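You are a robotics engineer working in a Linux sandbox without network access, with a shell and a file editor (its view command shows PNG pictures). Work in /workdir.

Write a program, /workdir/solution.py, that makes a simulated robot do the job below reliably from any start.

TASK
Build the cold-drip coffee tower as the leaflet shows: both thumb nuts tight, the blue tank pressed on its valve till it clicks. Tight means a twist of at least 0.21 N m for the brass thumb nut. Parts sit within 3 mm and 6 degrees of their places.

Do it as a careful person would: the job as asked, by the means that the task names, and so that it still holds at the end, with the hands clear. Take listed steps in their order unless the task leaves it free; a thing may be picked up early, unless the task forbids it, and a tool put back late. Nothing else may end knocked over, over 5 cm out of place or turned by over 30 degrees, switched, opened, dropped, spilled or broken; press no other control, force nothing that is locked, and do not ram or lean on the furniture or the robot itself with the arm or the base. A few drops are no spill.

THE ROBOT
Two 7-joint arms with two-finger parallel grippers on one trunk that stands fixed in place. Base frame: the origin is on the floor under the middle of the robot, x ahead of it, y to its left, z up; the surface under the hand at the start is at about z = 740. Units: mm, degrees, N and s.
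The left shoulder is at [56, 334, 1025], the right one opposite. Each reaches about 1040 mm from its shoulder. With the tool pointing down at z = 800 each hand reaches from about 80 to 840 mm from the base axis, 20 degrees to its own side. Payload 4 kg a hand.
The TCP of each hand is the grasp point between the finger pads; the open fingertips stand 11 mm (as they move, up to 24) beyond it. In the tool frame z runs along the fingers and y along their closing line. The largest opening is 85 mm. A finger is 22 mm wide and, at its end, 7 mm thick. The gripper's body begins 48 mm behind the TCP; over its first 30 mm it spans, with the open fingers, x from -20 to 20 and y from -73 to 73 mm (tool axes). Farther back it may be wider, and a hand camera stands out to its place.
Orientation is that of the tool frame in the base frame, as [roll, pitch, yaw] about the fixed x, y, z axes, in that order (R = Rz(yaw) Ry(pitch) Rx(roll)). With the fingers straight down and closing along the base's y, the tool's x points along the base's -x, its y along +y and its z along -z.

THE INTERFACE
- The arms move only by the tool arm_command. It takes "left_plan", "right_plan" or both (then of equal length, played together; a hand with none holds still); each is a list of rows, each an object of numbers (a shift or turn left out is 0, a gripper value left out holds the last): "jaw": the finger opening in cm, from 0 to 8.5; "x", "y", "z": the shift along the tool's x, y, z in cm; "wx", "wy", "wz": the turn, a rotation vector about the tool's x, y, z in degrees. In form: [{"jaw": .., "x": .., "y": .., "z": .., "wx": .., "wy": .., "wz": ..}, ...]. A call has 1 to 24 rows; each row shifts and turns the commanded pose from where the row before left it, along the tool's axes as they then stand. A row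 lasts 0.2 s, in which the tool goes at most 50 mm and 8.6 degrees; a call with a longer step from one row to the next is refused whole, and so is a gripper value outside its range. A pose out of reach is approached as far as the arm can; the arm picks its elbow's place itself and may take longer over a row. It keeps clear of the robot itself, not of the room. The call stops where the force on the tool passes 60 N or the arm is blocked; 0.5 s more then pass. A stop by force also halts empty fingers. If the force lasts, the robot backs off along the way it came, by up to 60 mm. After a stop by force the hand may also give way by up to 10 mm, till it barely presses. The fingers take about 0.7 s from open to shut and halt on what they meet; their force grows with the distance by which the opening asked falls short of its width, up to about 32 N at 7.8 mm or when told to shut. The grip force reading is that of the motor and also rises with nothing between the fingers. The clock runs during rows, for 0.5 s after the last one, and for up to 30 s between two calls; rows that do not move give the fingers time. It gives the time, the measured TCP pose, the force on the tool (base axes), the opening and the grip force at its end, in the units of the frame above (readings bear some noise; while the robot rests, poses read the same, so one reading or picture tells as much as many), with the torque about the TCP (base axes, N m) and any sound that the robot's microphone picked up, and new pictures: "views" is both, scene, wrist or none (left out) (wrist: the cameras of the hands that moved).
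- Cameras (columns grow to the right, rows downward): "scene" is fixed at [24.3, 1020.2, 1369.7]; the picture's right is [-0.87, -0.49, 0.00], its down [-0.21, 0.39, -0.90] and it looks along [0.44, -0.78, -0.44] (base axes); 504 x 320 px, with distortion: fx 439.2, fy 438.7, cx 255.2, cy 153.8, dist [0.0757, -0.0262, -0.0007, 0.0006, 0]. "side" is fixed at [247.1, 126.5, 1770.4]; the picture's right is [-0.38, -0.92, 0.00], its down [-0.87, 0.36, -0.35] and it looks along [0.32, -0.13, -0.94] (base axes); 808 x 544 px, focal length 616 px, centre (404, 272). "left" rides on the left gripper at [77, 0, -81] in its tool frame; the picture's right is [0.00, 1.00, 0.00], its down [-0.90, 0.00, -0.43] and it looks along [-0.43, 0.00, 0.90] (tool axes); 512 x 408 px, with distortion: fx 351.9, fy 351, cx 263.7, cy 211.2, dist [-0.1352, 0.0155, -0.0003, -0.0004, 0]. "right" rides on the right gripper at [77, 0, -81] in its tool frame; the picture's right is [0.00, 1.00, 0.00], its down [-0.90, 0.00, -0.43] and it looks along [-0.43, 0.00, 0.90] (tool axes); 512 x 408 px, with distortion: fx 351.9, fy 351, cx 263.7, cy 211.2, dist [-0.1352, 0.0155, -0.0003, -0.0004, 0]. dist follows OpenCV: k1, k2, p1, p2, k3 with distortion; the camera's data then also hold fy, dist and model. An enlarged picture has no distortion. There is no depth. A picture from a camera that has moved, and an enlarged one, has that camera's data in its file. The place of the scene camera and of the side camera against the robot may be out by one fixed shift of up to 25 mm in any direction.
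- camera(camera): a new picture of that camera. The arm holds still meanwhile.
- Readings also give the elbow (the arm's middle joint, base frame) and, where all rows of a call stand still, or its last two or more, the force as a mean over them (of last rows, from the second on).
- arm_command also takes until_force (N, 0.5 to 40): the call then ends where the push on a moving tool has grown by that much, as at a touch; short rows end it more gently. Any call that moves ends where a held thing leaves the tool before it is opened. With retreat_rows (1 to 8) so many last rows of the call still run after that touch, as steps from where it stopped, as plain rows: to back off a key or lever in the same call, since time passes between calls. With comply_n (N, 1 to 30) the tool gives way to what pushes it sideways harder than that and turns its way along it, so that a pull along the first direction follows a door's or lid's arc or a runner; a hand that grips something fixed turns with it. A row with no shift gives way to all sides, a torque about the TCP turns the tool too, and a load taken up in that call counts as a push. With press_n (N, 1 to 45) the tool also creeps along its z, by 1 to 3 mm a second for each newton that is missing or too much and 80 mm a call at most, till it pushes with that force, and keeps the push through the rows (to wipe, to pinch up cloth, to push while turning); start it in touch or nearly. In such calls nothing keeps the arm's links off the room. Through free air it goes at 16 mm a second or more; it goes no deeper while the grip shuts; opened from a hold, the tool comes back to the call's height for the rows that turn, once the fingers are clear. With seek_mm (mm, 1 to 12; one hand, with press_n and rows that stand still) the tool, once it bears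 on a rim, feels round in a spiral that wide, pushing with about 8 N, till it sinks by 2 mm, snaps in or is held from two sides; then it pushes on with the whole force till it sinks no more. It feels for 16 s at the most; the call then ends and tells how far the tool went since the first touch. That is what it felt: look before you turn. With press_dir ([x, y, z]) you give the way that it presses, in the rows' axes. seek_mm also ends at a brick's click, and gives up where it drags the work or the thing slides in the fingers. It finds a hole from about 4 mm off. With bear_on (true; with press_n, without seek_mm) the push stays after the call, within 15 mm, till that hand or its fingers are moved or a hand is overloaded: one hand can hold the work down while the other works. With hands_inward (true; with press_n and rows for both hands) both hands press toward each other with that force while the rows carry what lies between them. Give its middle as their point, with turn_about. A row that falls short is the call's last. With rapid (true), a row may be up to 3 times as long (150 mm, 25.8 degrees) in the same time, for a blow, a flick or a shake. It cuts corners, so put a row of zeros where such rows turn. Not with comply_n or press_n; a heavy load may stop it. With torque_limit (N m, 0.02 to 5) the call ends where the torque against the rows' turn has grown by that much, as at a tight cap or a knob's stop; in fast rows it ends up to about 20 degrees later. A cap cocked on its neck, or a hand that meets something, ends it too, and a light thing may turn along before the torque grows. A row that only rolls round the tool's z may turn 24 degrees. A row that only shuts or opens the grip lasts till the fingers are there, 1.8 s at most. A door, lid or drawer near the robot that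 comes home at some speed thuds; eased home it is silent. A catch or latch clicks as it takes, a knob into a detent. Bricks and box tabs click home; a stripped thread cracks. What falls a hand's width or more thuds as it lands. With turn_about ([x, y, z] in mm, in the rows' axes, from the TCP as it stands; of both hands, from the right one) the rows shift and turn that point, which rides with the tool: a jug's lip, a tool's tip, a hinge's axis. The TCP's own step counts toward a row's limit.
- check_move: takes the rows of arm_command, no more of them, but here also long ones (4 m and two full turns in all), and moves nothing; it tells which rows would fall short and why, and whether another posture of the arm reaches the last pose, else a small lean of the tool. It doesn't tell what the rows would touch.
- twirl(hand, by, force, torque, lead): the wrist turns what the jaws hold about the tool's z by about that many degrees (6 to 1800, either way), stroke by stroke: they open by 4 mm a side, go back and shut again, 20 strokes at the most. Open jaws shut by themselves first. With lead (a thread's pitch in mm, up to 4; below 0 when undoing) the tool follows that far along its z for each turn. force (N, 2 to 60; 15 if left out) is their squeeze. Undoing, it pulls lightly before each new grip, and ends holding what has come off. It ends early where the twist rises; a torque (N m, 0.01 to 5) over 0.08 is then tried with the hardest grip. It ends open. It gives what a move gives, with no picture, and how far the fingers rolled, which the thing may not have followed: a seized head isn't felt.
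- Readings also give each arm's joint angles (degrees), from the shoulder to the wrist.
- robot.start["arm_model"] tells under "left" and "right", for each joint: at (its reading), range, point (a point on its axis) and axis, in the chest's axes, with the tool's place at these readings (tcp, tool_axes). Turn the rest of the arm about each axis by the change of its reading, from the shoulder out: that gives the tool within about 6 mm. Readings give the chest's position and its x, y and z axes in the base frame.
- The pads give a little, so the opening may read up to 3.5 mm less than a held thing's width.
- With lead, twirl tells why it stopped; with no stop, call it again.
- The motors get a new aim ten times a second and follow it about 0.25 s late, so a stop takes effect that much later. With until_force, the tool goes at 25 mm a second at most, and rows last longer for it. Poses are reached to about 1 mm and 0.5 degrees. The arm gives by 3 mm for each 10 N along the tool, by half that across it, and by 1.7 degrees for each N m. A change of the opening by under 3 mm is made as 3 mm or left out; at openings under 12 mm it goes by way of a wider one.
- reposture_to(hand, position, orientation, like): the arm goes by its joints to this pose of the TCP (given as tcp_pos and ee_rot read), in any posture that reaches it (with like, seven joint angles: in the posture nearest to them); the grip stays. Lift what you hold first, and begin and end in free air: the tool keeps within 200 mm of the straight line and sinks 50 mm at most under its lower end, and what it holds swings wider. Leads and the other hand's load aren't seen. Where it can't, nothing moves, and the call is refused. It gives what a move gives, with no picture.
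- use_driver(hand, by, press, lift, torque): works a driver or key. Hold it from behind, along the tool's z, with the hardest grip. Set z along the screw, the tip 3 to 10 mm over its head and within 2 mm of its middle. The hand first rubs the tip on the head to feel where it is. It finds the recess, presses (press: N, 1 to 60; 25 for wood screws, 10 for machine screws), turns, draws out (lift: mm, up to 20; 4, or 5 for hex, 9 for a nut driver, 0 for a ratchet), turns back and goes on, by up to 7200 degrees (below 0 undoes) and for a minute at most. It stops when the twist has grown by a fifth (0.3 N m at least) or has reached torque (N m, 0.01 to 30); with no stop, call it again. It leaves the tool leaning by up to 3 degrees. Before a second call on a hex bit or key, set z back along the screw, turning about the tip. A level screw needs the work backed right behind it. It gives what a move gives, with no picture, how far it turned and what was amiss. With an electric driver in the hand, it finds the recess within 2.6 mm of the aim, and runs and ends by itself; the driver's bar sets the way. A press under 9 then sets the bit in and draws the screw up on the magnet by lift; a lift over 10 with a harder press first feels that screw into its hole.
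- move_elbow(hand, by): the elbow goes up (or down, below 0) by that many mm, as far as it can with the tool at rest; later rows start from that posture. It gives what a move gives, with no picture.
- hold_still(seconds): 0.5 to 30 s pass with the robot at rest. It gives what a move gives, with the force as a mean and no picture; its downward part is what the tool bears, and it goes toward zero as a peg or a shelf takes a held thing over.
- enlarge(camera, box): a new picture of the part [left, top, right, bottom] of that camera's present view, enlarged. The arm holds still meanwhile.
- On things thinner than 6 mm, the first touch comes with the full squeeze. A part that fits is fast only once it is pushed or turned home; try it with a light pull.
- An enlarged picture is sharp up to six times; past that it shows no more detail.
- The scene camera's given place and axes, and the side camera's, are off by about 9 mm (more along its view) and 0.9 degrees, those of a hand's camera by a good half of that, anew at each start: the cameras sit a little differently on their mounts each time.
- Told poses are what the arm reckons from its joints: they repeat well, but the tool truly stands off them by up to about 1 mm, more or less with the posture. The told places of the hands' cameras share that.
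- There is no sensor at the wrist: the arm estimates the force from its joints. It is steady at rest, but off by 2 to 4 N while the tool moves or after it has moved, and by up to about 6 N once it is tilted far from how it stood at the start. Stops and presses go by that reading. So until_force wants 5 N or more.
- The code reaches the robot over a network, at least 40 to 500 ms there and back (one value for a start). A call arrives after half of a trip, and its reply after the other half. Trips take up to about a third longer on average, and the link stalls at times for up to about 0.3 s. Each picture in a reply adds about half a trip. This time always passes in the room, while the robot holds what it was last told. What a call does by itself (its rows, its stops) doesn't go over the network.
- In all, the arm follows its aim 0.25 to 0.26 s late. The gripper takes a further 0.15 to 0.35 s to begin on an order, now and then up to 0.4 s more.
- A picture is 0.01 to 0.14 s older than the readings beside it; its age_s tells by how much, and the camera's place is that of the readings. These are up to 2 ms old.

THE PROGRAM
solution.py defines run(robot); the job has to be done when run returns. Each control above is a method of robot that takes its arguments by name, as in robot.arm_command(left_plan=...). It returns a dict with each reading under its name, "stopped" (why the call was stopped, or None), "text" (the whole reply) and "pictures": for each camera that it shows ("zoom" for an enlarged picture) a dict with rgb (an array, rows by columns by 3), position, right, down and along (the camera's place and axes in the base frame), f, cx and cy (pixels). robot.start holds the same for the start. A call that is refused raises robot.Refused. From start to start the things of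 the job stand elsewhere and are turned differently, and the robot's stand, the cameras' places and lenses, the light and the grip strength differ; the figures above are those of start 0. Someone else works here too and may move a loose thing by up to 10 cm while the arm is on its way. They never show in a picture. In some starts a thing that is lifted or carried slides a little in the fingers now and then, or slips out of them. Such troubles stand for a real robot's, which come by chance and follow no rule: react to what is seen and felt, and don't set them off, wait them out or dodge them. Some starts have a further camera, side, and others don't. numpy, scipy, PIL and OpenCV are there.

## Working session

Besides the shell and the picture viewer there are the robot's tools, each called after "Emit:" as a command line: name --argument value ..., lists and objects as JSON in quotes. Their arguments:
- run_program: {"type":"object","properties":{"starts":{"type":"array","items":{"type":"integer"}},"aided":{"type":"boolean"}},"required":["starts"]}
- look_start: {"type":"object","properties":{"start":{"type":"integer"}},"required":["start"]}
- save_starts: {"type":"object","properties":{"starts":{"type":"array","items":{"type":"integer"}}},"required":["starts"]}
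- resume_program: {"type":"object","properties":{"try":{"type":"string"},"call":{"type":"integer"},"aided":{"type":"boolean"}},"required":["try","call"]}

Start 0 reads:
time: 0.0
left_tcp_pos: [458.1, 292.4, 1046.3]
left_ee_rot: [179.9, 0.0, -179.9]
left_contact_force: [0.0, 0.0, 0.0]
left_moment: [0.0, 0.0, 0.0]
left_width: 85.3
left_finger_force: 0.1
left_joint angles: [-41.6, 29.0, -73.3, 89.9, 28.0, 82.1, 146.3]
left_elbow: [202.1, 468.9, 1396.0]
right_tcp_pos: [521.3, -153.5, 1030.7]
right_ee_rot: [-180.0, 0.0, -180.0]
right_contact_force: [0.0, 0.0, 0.0]
right_moment: [0.0, 0.0, 0.0]
right_width: 85.3
right_finger_force: 0.1
right_joint angles: [-0.2, 30.6, -36.3, 74.3, 17.8, 80.7, 144.9]
right_elbow: [271.0, -337.0, 1388.9]
chest position: [0.1, -0.1, 1025.0]
chest axes: [[1.0, 0.0004, 0.0], [-0.0004, 1.0, 0.0], [0.0, 0.0, 1.0]]
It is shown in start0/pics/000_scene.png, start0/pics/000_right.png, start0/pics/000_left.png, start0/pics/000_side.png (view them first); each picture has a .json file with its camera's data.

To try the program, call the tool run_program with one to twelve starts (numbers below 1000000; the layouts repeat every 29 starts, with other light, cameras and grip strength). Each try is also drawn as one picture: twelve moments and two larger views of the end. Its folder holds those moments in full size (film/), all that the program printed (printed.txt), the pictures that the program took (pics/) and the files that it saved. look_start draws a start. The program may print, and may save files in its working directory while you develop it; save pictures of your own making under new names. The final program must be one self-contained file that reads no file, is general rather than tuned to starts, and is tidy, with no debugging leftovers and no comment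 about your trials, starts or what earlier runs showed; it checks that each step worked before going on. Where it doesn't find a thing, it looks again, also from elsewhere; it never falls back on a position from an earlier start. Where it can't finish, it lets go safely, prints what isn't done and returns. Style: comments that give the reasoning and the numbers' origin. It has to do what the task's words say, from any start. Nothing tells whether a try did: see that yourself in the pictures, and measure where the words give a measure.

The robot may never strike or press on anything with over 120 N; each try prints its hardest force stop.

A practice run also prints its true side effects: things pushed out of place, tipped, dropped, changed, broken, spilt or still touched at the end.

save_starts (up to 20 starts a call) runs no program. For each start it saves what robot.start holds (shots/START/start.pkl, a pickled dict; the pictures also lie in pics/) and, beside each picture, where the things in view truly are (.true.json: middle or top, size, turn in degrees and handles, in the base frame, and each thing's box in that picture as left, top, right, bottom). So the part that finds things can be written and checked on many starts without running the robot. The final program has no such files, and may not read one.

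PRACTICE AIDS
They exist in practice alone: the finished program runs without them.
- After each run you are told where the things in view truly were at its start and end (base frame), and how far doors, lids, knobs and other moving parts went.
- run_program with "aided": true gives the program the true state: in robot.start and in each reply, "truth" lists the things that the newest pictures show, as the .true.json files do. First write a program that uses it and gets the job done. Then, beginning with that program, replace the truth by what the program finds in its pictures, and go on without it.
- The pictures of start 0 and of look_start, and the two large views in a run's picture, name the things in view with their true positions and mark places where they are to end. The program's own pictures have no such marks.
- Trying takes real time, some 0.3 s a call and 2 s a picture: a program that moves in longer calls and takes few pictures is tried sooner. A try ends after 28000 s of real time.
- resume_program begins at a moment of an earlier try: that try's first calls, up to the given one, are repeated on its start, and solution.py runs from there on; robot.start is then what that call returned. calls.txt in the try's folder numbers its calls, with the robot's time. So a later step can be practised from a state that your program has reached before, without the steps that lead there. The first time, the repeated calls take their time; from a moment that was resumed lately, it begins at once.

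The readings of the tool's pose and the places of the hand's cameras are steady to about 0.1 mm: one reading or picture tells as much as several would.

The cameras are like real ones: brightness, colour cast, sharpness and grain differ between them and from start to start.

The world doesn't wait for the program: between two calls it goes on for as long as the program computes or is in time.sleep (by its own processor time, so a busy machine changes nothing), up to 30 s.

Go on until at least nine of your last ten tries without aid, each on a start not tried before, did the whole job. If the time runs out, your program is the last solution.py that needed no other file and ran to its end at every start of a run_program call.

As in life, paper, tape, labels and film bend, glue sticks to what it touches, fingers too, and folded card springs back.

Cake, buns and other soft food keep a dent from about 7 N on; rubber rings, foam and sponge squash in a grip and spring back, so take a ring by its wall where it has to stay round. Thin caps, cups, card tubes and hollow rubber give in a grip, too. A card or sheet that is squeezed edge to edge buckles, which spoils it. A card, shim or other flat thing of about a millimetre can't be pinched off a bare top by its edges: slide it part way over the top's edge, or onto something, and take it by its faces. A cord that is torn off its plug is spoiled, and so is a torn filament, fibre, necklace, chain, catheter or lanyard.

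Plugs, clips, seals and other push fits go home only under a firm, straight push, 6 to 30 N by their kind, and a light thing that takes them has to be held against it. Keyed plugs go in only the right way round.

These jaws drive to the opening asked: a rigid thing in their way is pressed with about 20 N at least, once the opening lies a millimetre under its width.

```bash
cd /workdir && ls -laR . | head -60 && for f in start0/pics/*.json; do echo $f; cat $f; echo; done; nproc; free -g; python3 -c "import cv2, scipy, numpy; print(cv2.__version__, scipy.__version__, numpy.__version__)"
```

```text
.:
total 16
drwxr-xr-x  4 agent agent 4096 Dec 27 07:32 .
drwxr-xr-x 22 root  root  4096 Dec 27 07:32 ..
drwxr-xr-x  2 agent agent 4096 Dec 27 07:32 pics
drwxr-xr-x  3 agent agent 4096 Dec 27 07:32 start0

./pics:
total 8
drwxr-xr-x 2 agent agent 4096 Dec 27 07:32 .
drwxr-xr-x 4 agent agent 4096 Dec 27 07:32 ..

./start0:
total 12
drwxr-xr-x 3 agent agent 4096 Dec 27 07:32 .
drwxr-xr-x 4 agent agent 4096 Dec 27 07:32 ..
drwxr-xr-x 2 agent agent 4096 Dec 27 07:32 pics

./start0/pics:
total 1524
drwxr-xr-x 2 agent agent   4096 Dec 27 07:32 .
drwxr-xr-x 3 agent agent   4096 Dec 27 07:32 ..
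-rw-r--r-- 1 agent agent    273 Jan  1  1970 000_left.json
-rw-r--r-- 1 agent agent 270097 Jan  1  1970 000_left.png
-rw-r--r-- 1 agent agent    276 Jan  1  1970 000_right.json
-rw-r--r-- 1 agent agent 270817 Jan  1  1970 000_right.png
-rw-r--r-- 1 agent agent    276 Jan  1  1970 000_scene.json
-rw-r--r-- 1 agent agent 246839 Jan  1  1970 000_scene.png
-rw-r--r-- 1 agent agent    197 Jan  1  1970 000_side.json
-rw-r--r-- 1 agent agent 739485 Jan  1  1970 000_side.png
start0/pics/000_left.json
{"position": [380.7, 293.0, 1128.6], "right": [-0.0003, 1.0, 0.0007], "down": [0.9021, -0.0001, 0.4316], "along": [0.4316, 0.0008, -0.9021], "f": 351.9, "cx": 263.7, "cy": 211.2, "fy": 351.0, "dist": [-0.1352, 0.0155, -0.0003, -0.0004, 0], "model": "radial", "age_s": 0.08}
start0/pics/000_right.json
{"position": [444.8, -153.6, 1112.0], "right": [0.0005, 1.0, -0.0004], "down": [0.9021, -0.0003, 0.4315], "along": [0.4315, -0.0005, -0.9021], "f": 351.9, "cx": 263.7, "cy": 211.2, "fy": 351.0, "dist": [-0.1352, 0.0155, -0.0003, -0.0004, 0], "model": "radial", "age_s": 0.099}
start0/pics/000_scene.json
{"position": [24.3, 1020.2, 1369.7], "right": [-0.8742, -0.4857, 0.0], "down": [-0.2146, 0.3862, -0.8971], "along": [0.4357, -0.7842, -0.4418], "f": 439.2, "cx": 255.2, "cy": 153.8, "fy": 438.7, "dist": [0.0757, -0.0262, -0.0007, 0.0006, 0], "model": "radial", "age_s": 0.075}
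start0/pics/000_side.json
{"position": [247.1, 126.5, 1770.4], "right": [-0.3805, -0.9248, 0.0], "down": [-0.8672, 0.3568, -0.3472], "along": [0.3211, -0.1321, -0.9378], "f": 616.3, "cx": 404.0, "cy": 272.0, "age_s": 0.081}
2
               total        used        free      shared  buff/cache   available
Mem:               3           0           3           0           0           3
Swap:              0           0           0
4.12.0 1.16.1 2.3.5
```

View /workdir/start0/pics/000_scene.png

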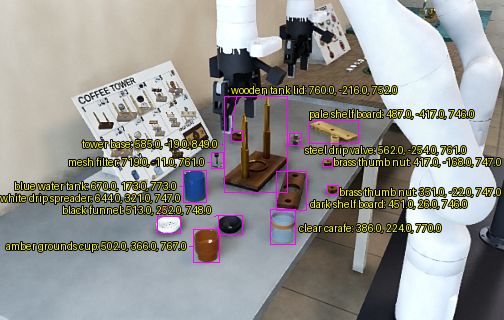

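View /workdir/start0/pics/000_right.png

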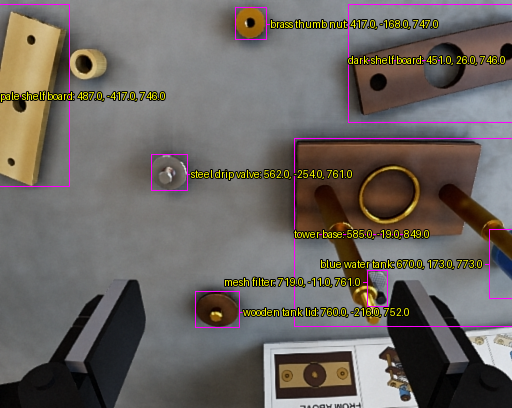

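View /workdir/start0/pics/000_left.png

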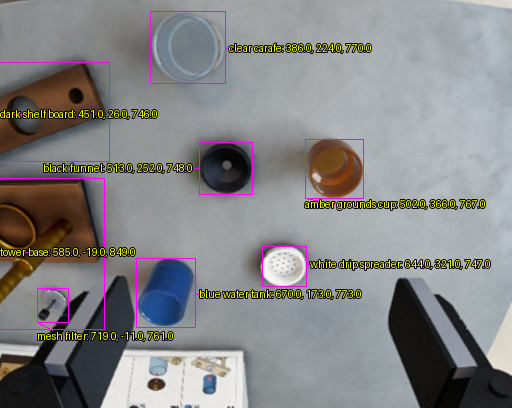

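View /workdir/start0/pics/000_side.png

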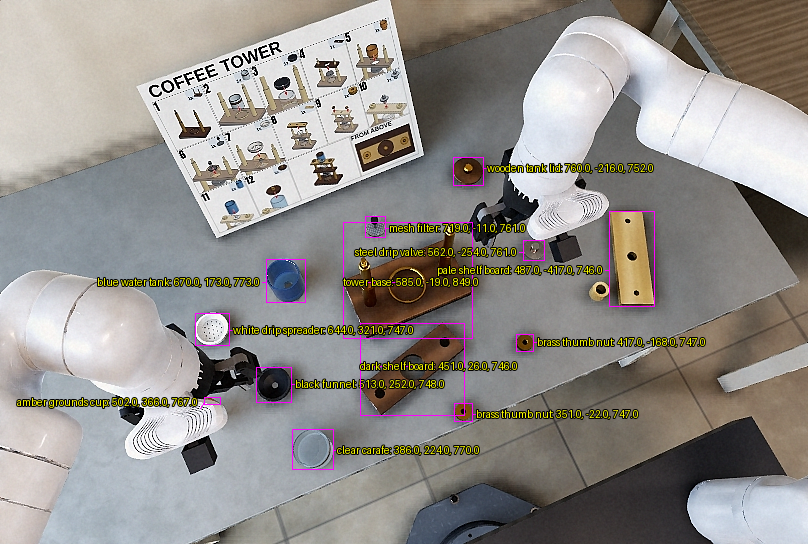

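Emit:
save_starts --starts '[0,1,2,3,4,5,6,7,8,9,10,11,12,13,14,15,16,17,18,19]'

```text
shots/0: start.pkl, pics/000_scene.true.json, pics/000_right.true.json, pics/000_left.true.json, pics/000_side.true.json
shots/1: start.pkl, pics/000_scene.true.json, pics/000_right.true.json, pics/000_left.true.json, pics/000_side.true.json
shots/2: start.pkl, pics/000_scene.true.json, pics/000_right.true.json, pics/000_left.true.json, pics/000_side.true.json
shots/3: start.pkl, pics/000_scene.true.json, pics/000_right.true.json, pics/000_left.true.json, pics/000_side.true.json
shots/4: start.pkl, pics/000_scene.true.json, pics/000_right.true.json, pics/000_left.true.json, pics/000_side.true.json
shots/5: start.pkl, pics/000_scene.true.json, pics/000_right.true.json, pics/000_left.true.json, pics/000_side.true.json
shots/6: start.pkl, pics/000_scene.true.json, pics/000_right.true.json, pics/000_left.true.json, pics/000_side.true.json
shots/7: start.pkl, pics/000_scene.true.json, pics/000_right.true.json, pics/000_left.true.json, pics/000_side.true.json
shots/8: start.pkl, pics/000_scene.true.json, pics/000_right.true.json, pics/000_left.true.json, pics/000_side.true.json
shots/9: start.pkl, pics/000_scene.true.json, pics/000_right.true.json, pics/000_left.true.json, pics/000_side.true.json
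shots/10: start.pkl, pics/000_scene.true.json, pics/000_right.true.json, pics/000_left.true.json, pics/000_side.true.json
shots/11: start.pkl, pics/000_scene.true.json, pics/000_right.true.json, pics/000_left.true.json, pics/000_side.true.json
shots/12: start.pkl, pics/000_scene.true.json, pics/000_right.true.json, pics/000_left.true.json, pics/000_side.true.json
shots/13: start.pkl, pics/000_scene.true.json, pics/000_right.true.json, pics/000_left.true.json, pics/000_side.true.json
shots/14: start.pkl, pics/000_scene.true.json, pics/000_right.true.json, pics/000_left.true.json, pics/000_side.true.json
shots/15: start.pkl, pics/000_scene.true.json, pics/000_right.true.json, pics/000_left.true.json, pics/000_side.true.json
shots/16: start.pkl, pics/000_scene.true.json, pics/000_right.true.json, pics/000_left.true.json, pics/000_side.true.json
shots/17: start.pkl, pics/000_scene.true.json, pics/000_right.true.json, pics/000_left.true.json, pics/000_side.true.json
shots/18: start.pkl, pics/000_scene.true.json, pics/000_right.true.json, pics/000_left.true.json, pics/000_side.true.json
shots/19: start.pkl, pics/000_scene.true.json, pics/000_right.true.json, pics/000_left.true.json, pics/000_side.true.json
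```

```bash
cd /workdir && cat > solution.py <<'EOF'
import numpy as np, pickle
from PIL import Image
def run(robot):
    print({k:(v if k not in('pictures','arm_model') else '...') for k,v in robot.start.items()})
    print(robot.start['arm_model'])
    print([m for m in dir(robot) if not m.startswith('_')])
    r=robot.enlarge(camera='side',box=[130,0,430,240])
    print(r['text'])
    for i,b in enumerate([[140,70,260,170],[230,40,350,140],[300,20,420,120],[170,130,290,240],[260,100,380,200],[330,90,430,190]]):
        r=robot.enlarge(camera='side',box=b)
        print(r['pictures']['zoom']['rgb'].shape)
EOF
```

```text
(no output)
```

Emit:
run_program --starts '[0]' --aided true

```text
start 0: the program ran to its end; ended at 1 s after 7 calls; force stops 0; side effects: none; picture: runs/002_start0/film.png
truly, at the start (base frame, mm): tower base middle [585.0, -19.0, 849.0], turned -89.0 degrees; clear carafe middle [386.0, 224.0, 770.0], turned 93.0 degrees; black funnel middle [513.0, 252.0, 748.0], turned -127.0 degrees; dark shelf board middle [451.0, 26.0, 746.0], turned -74.0 degrees; amber grounds cup middle [502.0, 366.0, 767.0], turned -151.0 degrees; mesh filter middle [719.0, -11.0, 761.0], turned 171.0 degrees; white drip spreader middle [644.0, 321.0, 747.0], turned 113.0 degrees; pale shelf board middle [487.0, -417.0, 746.0], turned -23.0 degrees; steel drip valve middle [562.0, -254.0, 761.0], turned 50.0 degrees; wooden tank lid middle [760.0, -216.0, 752.0], turned 39.0 degrees; brass thumb nut middle [351.0, -22.0, 747.0], turned -124.0 degrees; brass thumb nut middle [417.0, -168.0, 747.0], turned 177.0 degrees; blue water tank middle [670.0, 173.0, 773.0], turned -41.0 degrees
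truly, at the end (base frame, mm): tower base middle [585.0, -19.0, 849.0], turned -89.0 degrees; clear carafe middle [386.0, 224.0, 770.0], turned 93.0 degrees; black funnel middle [513.0, 252.0, 748.0], turned -127.0 degrees; dark shelf board middle [451.0, 26.0, 746.0], turned -74.0 degrees; amber grounds cup middle [502.0, 366.0, 767.0], turned -151.0 degrees; mesh filter middle [719.0, -11.0, 761.0], turned 171.0 degrees; white drip spreader middle [644.0, 321.0, 747.0], turned 113.0 degrees; pale shelf board middle [487.0, -417.0, 746.0], turned -23.0 degrees; steel drip valve middle [562.0, -254.0, 761.0], turned 50.0 degrees; wooden tank lid middle [760.0, -216.0, 752.0], turned 39.0 degrees; brass thumb nut middle [351.0, -22.0, 747.0], turned -124.0 degrees; brass thumb nut middle [417.0, -168.0, 747.0], turned 177.0 degrees; blue water tank middle [670.0, 173.0, 773.0], turned -41.0 degrees
', 'centre': [487.0, -417.0, 746.0], 'size': [180.0, 58.0, 12.0], 'yaw': -23.0, 'tilt': 0, 'foot_top_z': [740.0, 752.0]}, {'name': 'steel drip valve', 'centre': [562.0, -254.0, 761.0], 'size': [38.0, 38.0, 42.0], 'yaw': 50.0, 'tilt': 0, 'foot_top_z': [740.0, 782.0]}, {'name': 'wooden tank lid', 'centre': [760.0, -216.0, 752.0], 'size': [57.0, 57.0, 24.0], 'yaw': 39.0, 'tilt': 0, 'foot_top_z': [740.0, 764.0]}, {'name': 'brass thumb nut', 'centre': [351.0, -22.0, 747.0], 'size': [28.0, 28.0, 14.0], 'yaw': -124.0, 'tilt': 0, 'foot_top_z': [740.0, 754.0]}, {'name': 'brass thumb nut', 'centre': [417.0, -168.0, 747.0], 'size': [28.0, 28.0, 14.0], 'yaw': 177.0, 'tilt': 0, 'foot_top_z': [740.0, 754.0]}, {'name': 'blue water tank', 'centre': [670.0, 173.0, 773.0], 'size': [57.0, 57.0, 66.0], 'yaw': -41.0, 'tilt': 0, 'foot_top_z': [740.0, 806.0]}], 'pictures': '...', 'arm_model': '...'}
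{'left': {'at': [-41.64, 28.98, -73.35, 89.89, 28.0, 82.12, 146.29], 'range': [[-175.0, 175.0], [-126.0, 126.0], [-175.0, 175.0], [2.0, 145.0], [-175.0, 175.0], [-117.0, 117.0], [-175.0, 175.0]], 'point': [[60.0, 330.0, -128.4], [56.4, 334.0, 0.0], [128.4, 406.5, 184.0], [201.8, 469.3, 371.0], [370.9, 350.0, 345.4], [458.1, 291.8, 330.9], [458.1, 291.8, 163.4]], 'axis': [[0.0, 0.0, -1.0], [-0.6645, 0.7473, 0.0], [0.3621, 0.322, 0.8748], [0.4359, 0.771, -0.4642], [0.8246, -0.5488, -0.1372], [0.5542, 0.8324, 0.001], [0.0005, 0.0009, -1.0]], 'slides': [False, False, False, False, False, False, False], 'tcp': [458.2, 291.9, 21.4], 'tool_axes': [[-1.0, -0.0011, -0.0005], [-0.0011, 1.0, 0.0009], [0.0005, 0.0009, -1.0]]}, 'right': {'at': [-0.17, 30.58, -36.3, 74.29, 17.81, 80.68, 144.91], 'range': [[-175.0, 175.0], [-126.0, 126.0], [-175.0, 175.0], [2.0, 145.0], [-175.0, 175.0], [-117.0, 117.0], [-175.0, 175.0]], 'point': [[60.0, -330.0, -128.4], [60.0, -335.4, 0.0], [167.0, -342.1, 181.1], [270.8, -337.2, 364.2], [435.8, -213.8, 332.4], [521.3, -153.6, 315.3], [521.3, -153.5, 147.8]], 'axis': [[0.0, 0.0, 1.0], [0.003, 1.0, 0.0], [-0.5088, 0.0015, -0.8609], [-0.5072, 0.8075, 0.3012], [-0.8074, -0.5675, 0.1617], [-0.5751, 0.8181, -0.0008], [-0.0006, 0.0005, 1.0]], 'slides': [False, False, False, False, False, False, False], 'tcp': [521.4, -153.6, 5.8], 'tool_axes': [[-1.0, -0.0003, -0.0006], [-0.0003, 1.0, -0.0005], [0.0006, -0.0005, -1.0]]}}
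['Refused', 'start']
2.27 times; it has an f, cx and cy of its own
(544, 808, 3)
(544, 808, 3)
(544, 808, 3)
(544, 808, 3)
(544, 808, 3)
(544, 808, 3)
```

```bash
cd /workdir && ls -R runs | head -60; cat runs/002_start0/printed.txt | head -c 5000; echo; cat runs/002_start0/calls.txt; cat shots/0/pics/000_side.true.json
```

```text
runs:
002_start0

runs/002_start0:
calls.txt
film
film.png
pics
printed.txt
solution.py

runs/002_start0/film:
00_0s.png
01_0s.png
02_0s.png
03_0s.png
04_0s.png
05_0s.png
06_1s.png
07_1s.png
08_1s.png
09_1s.png
10_1s.png
11_1s.png

runs/002_start0/pics:
000_left.json
000_left.png
000_right.json
000_right.png
000_scene.json
000_scene.png
000_side.json
000_side.png
001_zoom.json
001_zoom.png
002_zoom.json
002_zoom.png
003_zoom.json
003_zoom.png
004_zoom.json
004_zoom.png
005_zoom.json
005_zoom.png
006_zoom.json
006_zoom.png
007_zoom.json
007_zoom.png
{'stopped': None, 'text': 'time: 0.0\nleft_tcp_pos: [458.1, 292.4, 1046.3]\nleft_ee_rot: [179.9, 0.0, -179.9]\nleft_contact_force: [0.0, 0.0, 0.0]\nleft_moment: [0.0, 0.0, 0.0]\nleft_width: 85.3\nleft_finger_force: 0.1\nleft_joint angles: [-41.6, 29.0, -73.3, 89.9, 28.0, 82.1, 146.3]\nleft_elbow: [202.1, 468.9, 1396.0]\nright_tcp_pos: [521.3, -153.5, 1030.7]\nright_ee_rot: [-180.0, 0.0, -180.0]\nright_contact_force: [0.0, 0.0, 0.0]\nright_moment: [0.0, 0.0, 0.0]\nright_width: 85.3\nright_finger_force: 0.1\nright_joint angles: [-0.2, 30.6, -36.3, 74.3, 17.8, 80.7, 144.9]\nright_elbow: [271.0, -337.0, 1388.9]\nchest position: [0.1, -0.1, 1025.0]\nchest axes: [[1.0, 0.0004, 0.0], [-0.0004, 1.0, 0.0], [0.0, 0.0, 1.0]]', 'time': 0.0, 'left_tcp_pos': [458.1, 292.4, 1046.3], 'left_ee_rot': [179.9, 0.0, -179.9], 'left_contact_force': [0.0, 0.0, 0.0], 'left_moment': [0.0, 0.0, 0.0], 'left_width': 85.3, 'left_finger_force':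 0.1, 'left_joint angles': [-41.6, 29.0, -73.3, 89.9, 28.0, 82.1, 146.3], 'left_elbow': [202.1, 468.9, 1396.0], 'right_tcp_pos': [521.3, -153.5, 1030.7], 'right_ee_rot': [-180.0, 0.0, -180.0], 'right_contact_force': [0.0, 0.0, 0.0], 'right_moment': [0.0, 0.0, 0.0], 'right_width': 85.3, 'right_finger_force': 0.1, 'right_joint angles': [-0.2, 30.6, -36.3, 74.3, 17.8, 80.7, 144.9], 'right_elbow': [271.0, -337.0, 1388.9], 'chest position': [0.1, -0.1, 1025.0], 'chest axes': [[1.0, 0.0004, 0.0], [-0.0004, 1.0, 0.0], [0.0, 0.0, 1.0]], 'truth': [{'name': 'tower base', 'centre': [585.0, -19.0, 849.0], 'size': [200.0, 110.0, 218.0], 'yaw': -89.0, 'tilt': 0, 'foot_top_z': [740.0, 958.0]}, {'name': 'clear carafe', 'centre': [386.0, 224.0, 770.0], 'size': [57.0, 57.0, 60.0], 'yaw': 93.0, 'tilt': 0, 'foot_top_z': [740.0, 800.0]}, {'name': 'black funnel', 'centre': [513.0, 252.0, 748.0], 'size': [57.0, 57.0, 16.0], 'yaw': -127.0, 'tilt': 0, 'foot_top_z': [740.0, 756.0]}, {'name': 'dark shelf board', 'centre': [451.0, 26.0, 746.0], 'size': [180.0, 58.0, 12.0], 'yaw': -74.0, 'tilt': 0, 'foot_top_z': [740.0, 752.0]}, {'name': 'amber grounds cup', 'centre': [502.0, 366.0, 767.0], 'size': [54.0, 54.0, 54.0], 'yaw': -151.0, 'tilt': 0, 'foot_top_z': [740.0, 794.0]}, {'name': 'mesh filter', 'centre': [719.0, -11.0, 761.0], 'size': [36.0, 36.0, 41.0], 'yaw': 171.0, 'tilt': 0, 'foot_top_z': [740.0, 781.0]}, {'name': 'white drip spreader', 'centre': [644.0, 321.0, 747.0], 'size': [56.0, 56.0, 15.0], 'yaw': 113.0, 'tilt': 0, 'foot_top_z': [740.0, 755.0]}, {'name': 'pale shelf board', 'centre': [487.0, -417.0, 746.0], 'size': [180.0, 58.0, 12.0], 'yaw': -23.0, 'tilt': 0, 'foot_top_z': [740.0, 752.0]}, {'name': 'steel drip valve', 'centre': [562.0, -254.0, 761.0], 'size': [38.0, 38.0, 42.0], 'yaw':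 50.0, 'tilt': 0, 'foot_top_z': [740.0, 782.0]}, {'name': 'wooden tank lid', 'centre': [760.0, -216.0, 752.0], 'size': [57.0, 57.0, 24.0], 'yaw': 39.0, 'tilt': 0, 'foot_top_z': [740.0, 764.0]}, {'name': 'brass thumb nut', 'centre': [351.0, -22.0, 747.0], 'size': [28.0, 28.0, 14.0], 'yaw': -124.0, 'tilt': 0, 'foot_top_z': [740.0, 754.0]}, {'name': 'brass thumb nut', 'centre': [417.0, -168.0, 747.0], 'size': [28.0, 28.0, 14.0], 'yaw': 177.0, 'tilt': 0, 'foot_top_z': [740.0, 754.0]}, {'name': 'blue water tank', 'centre': [670.0, 173.0, 773.0], 'size': [57.0, 57.0, 66.0], 'yaw': -41.0, 'tilt': 0, 'foot_top_z': [740.0, 806.0]}], 'pictures': '...', 'arm_model': '...'}
{'left': {'at': [-41.64, 28.98, -73.35, 89.89, 28.0, 82.12, 146.29], 'range': [[-175.0, 175.0], [-126.0, 126.0], [-175.0, 175.0], [2.0, 145.0], [-175.0, 175.0], [-117.0, 117.0], [-175.0, 175.0]], 'point': [[60.0, 330.0, -128.4], [56.4, 334.0, 0.0], [128.4, 406.5, 184.0], [201.8, 469.3, 371.0], [370.9, 350.0, 345.4], [458.1, 291.8, 330.9], [458.1, 291.8, 163.4]], 'axis': [[0.0, 0.0, -1.0], [-0.6645, 0.7473, 0.0], [0.3621, 0.322, 0.8748], [0.4359, 0.771, -0.4642], [0.8246, -0.5488, -0.1372], [0.5542, 0.8324, 0.001], [0.0005, 0.0009, -1.0]], 'slides': [False, False, False, False, False, False, False], 'tcp': [458.2, 291.9, 21.4], 'tool_axes': [[-1.0, -0.0011, -0.0005], [-0.0011, 1.0, 0.0009], [0.0005, 0.0009, -1.0]]}, 'right': {'at': [-0.17, 30.58, -36.3, 74.29, 17.81, 80.68, 144.91], 'range': [[-175.0, 175.0], [-126.0, 126.0], [-175.0, 175.0], [2.0, 145.0], [-175.0, 175.0], [-117.0, 117.0], [-175.0, 175.0]], 'point': [[60.0, -330.0, -128.4], [60.0, -335.4, 0.0], [167.0, -342.1, 181.1], [270.8, -337.2, 364.2], [435.8, -213.8, 332.4], [521.3, -153.6, 315.3], [521.3, -153.5, 147.8]], 'axis': [[0.0, 0.0, 1.0], [0.003,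 1.0, 0.0], [-0.5088, 0.0015, -0.8609], [-0.5072, 0.8075, 0.3012], [-0.8074, -0.5675, 0.1617], [-0.5751, 0.8181, -0.0008], [-0.0006, 0.0005, 1.0]], 'slides': [False, False, False, False, False, False, False], 'tcp': [521.4, -153.6, 5.8], 'tool_axes': [[-1.0, -0.0003, -0.0006], [-0.0003, 1.0, -0.0005], [0.0006, -0.0005, -1.0]]}}
['Refused', 'start']
2.27 times; it has an f, cx and cy of its own
(544, 808, 3)
(544, 808, 3)
(544, 808, 3)
(544, 808, 3)
(544, 808, 3)
(544,
1 0.1 s enlarge
2 0.2 s enlarge
3 0.3 s enlarge
4 0.5 s enlarge
5 0.6 s enlarge
6 0.7 s enlarge
7 0.9 s enlarge
{"time_s": 0.0, "things": [{"name": "tower base", "centre": [585.0, -19.0, 849.0], "size": [200.0, 110.0, 218.0], "yaw": -89.0, "tilt": 0, "foot_top_z": [740.0, 958.0], "box": [343, 222, 472, 338]}, {"name": "clear carafe", "centre": [386.0, 224.0, 770.0], "size": [57.0, 57.0, 60.0], "yaw": 93.0, "tilt": 0, "foot_top_z": [740.0, 800.0], "box": [292, 429, 333, 469]}, {"name": "black funnel", "centre": [513.0, 252.0, 748.0], "size": [57.0, 57.0, 16.0], "yaw": -127.0, "tilt": 0, "foot_top_z": [740.0, 756.0], "box": [256, 367, 291, 402]}, {"name": "dark shelf board", "centre": [451.0, 26.0, 746.0], "size": [180.0, 58.0, 12.0], "yaw": -74.0, "tilt": 0, "foot_top_z": [740.0, 752.0], "box": [360, 323, 464, 415]}, {"name": "amber grounds cup", "centre": [502.0, 366.0, 767.0], "size": [54.0, 54.0, 54.0], "yaw": -151.0, "tilt": 0, "foot_top_z": [740.0, 794.0], "box": [204, 397, 220, 404]}, {"name": "mesh filter", "centre": [719.0, -11.0, 761.0], "size": [36.0, 36.0, 41.0], "yaw": 171.0, "tilt": 0, "foot_top_z": [740.0, 781.0], "box": [365, 216, 385, 237]}, {"name": "white drip spreader", "centre": [644.0, 321.0, 747.0], "size": [56.0, 56.0, 15.0], "yaw": 113.0, "tilt": 0, "foot_top_z": [740.0, 755.0], "box":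 [195, 313, 229, 345]}, {"name": "pale shelf board", "centre": [487.0, -417.0, 746.0], "size": [180.0, 58.0, 12.0], "yaw": -23.0, "tilt": 0, "foot_top_z": [740.0, 752.0], "box": [609, 211, 654, 306]}, {"name": "steel drip valve", "centre": [562.0, -254.0, 761.0], "size": [38.0, 38.0, 42.0], "yaw": 50.0, "tilt": 0, "foot_top_z": [740.0, 782.0], "box": [523, 240, 544, 260]}, {"name": "wooden tank lid", "centre": [760.0, -216.0, 752.0], "size": [57.0, 57.0, 24.0], "yaw": 39.0, "tilt": 0, "foot_top_z": [740.0, 764.0], "box": [453, 157, 483, 185]}, {"name": "brass thumb nut", "centre": [351.0, -22.0, 747.0], "size": [28.0, 28.0, 14.0], "yaw": -124.0, "tilt": 0, "foot_top_z": [740.0, 754.0], "box": [454, 403, 472, 421]}, {"name": "brass thumb nut", "centre": [417.0, -168.0, 747.0], "size": [28.0, 28.0, 14.0], "yaw": 177.0, "tilt": 0, "foot_top_z": [740.0, 754.0], "box": [516, 334, 533, 351]}, {"name": "blue water tank", "centre": [670.0, 173.0, 773.0], "size": [57.0, 57.0, 66.0], "yaw": -41.0, "tilt": 0, "foot_top_z": [740.0, 806.0], "box": [266, 259, 305, 302]}]}
```

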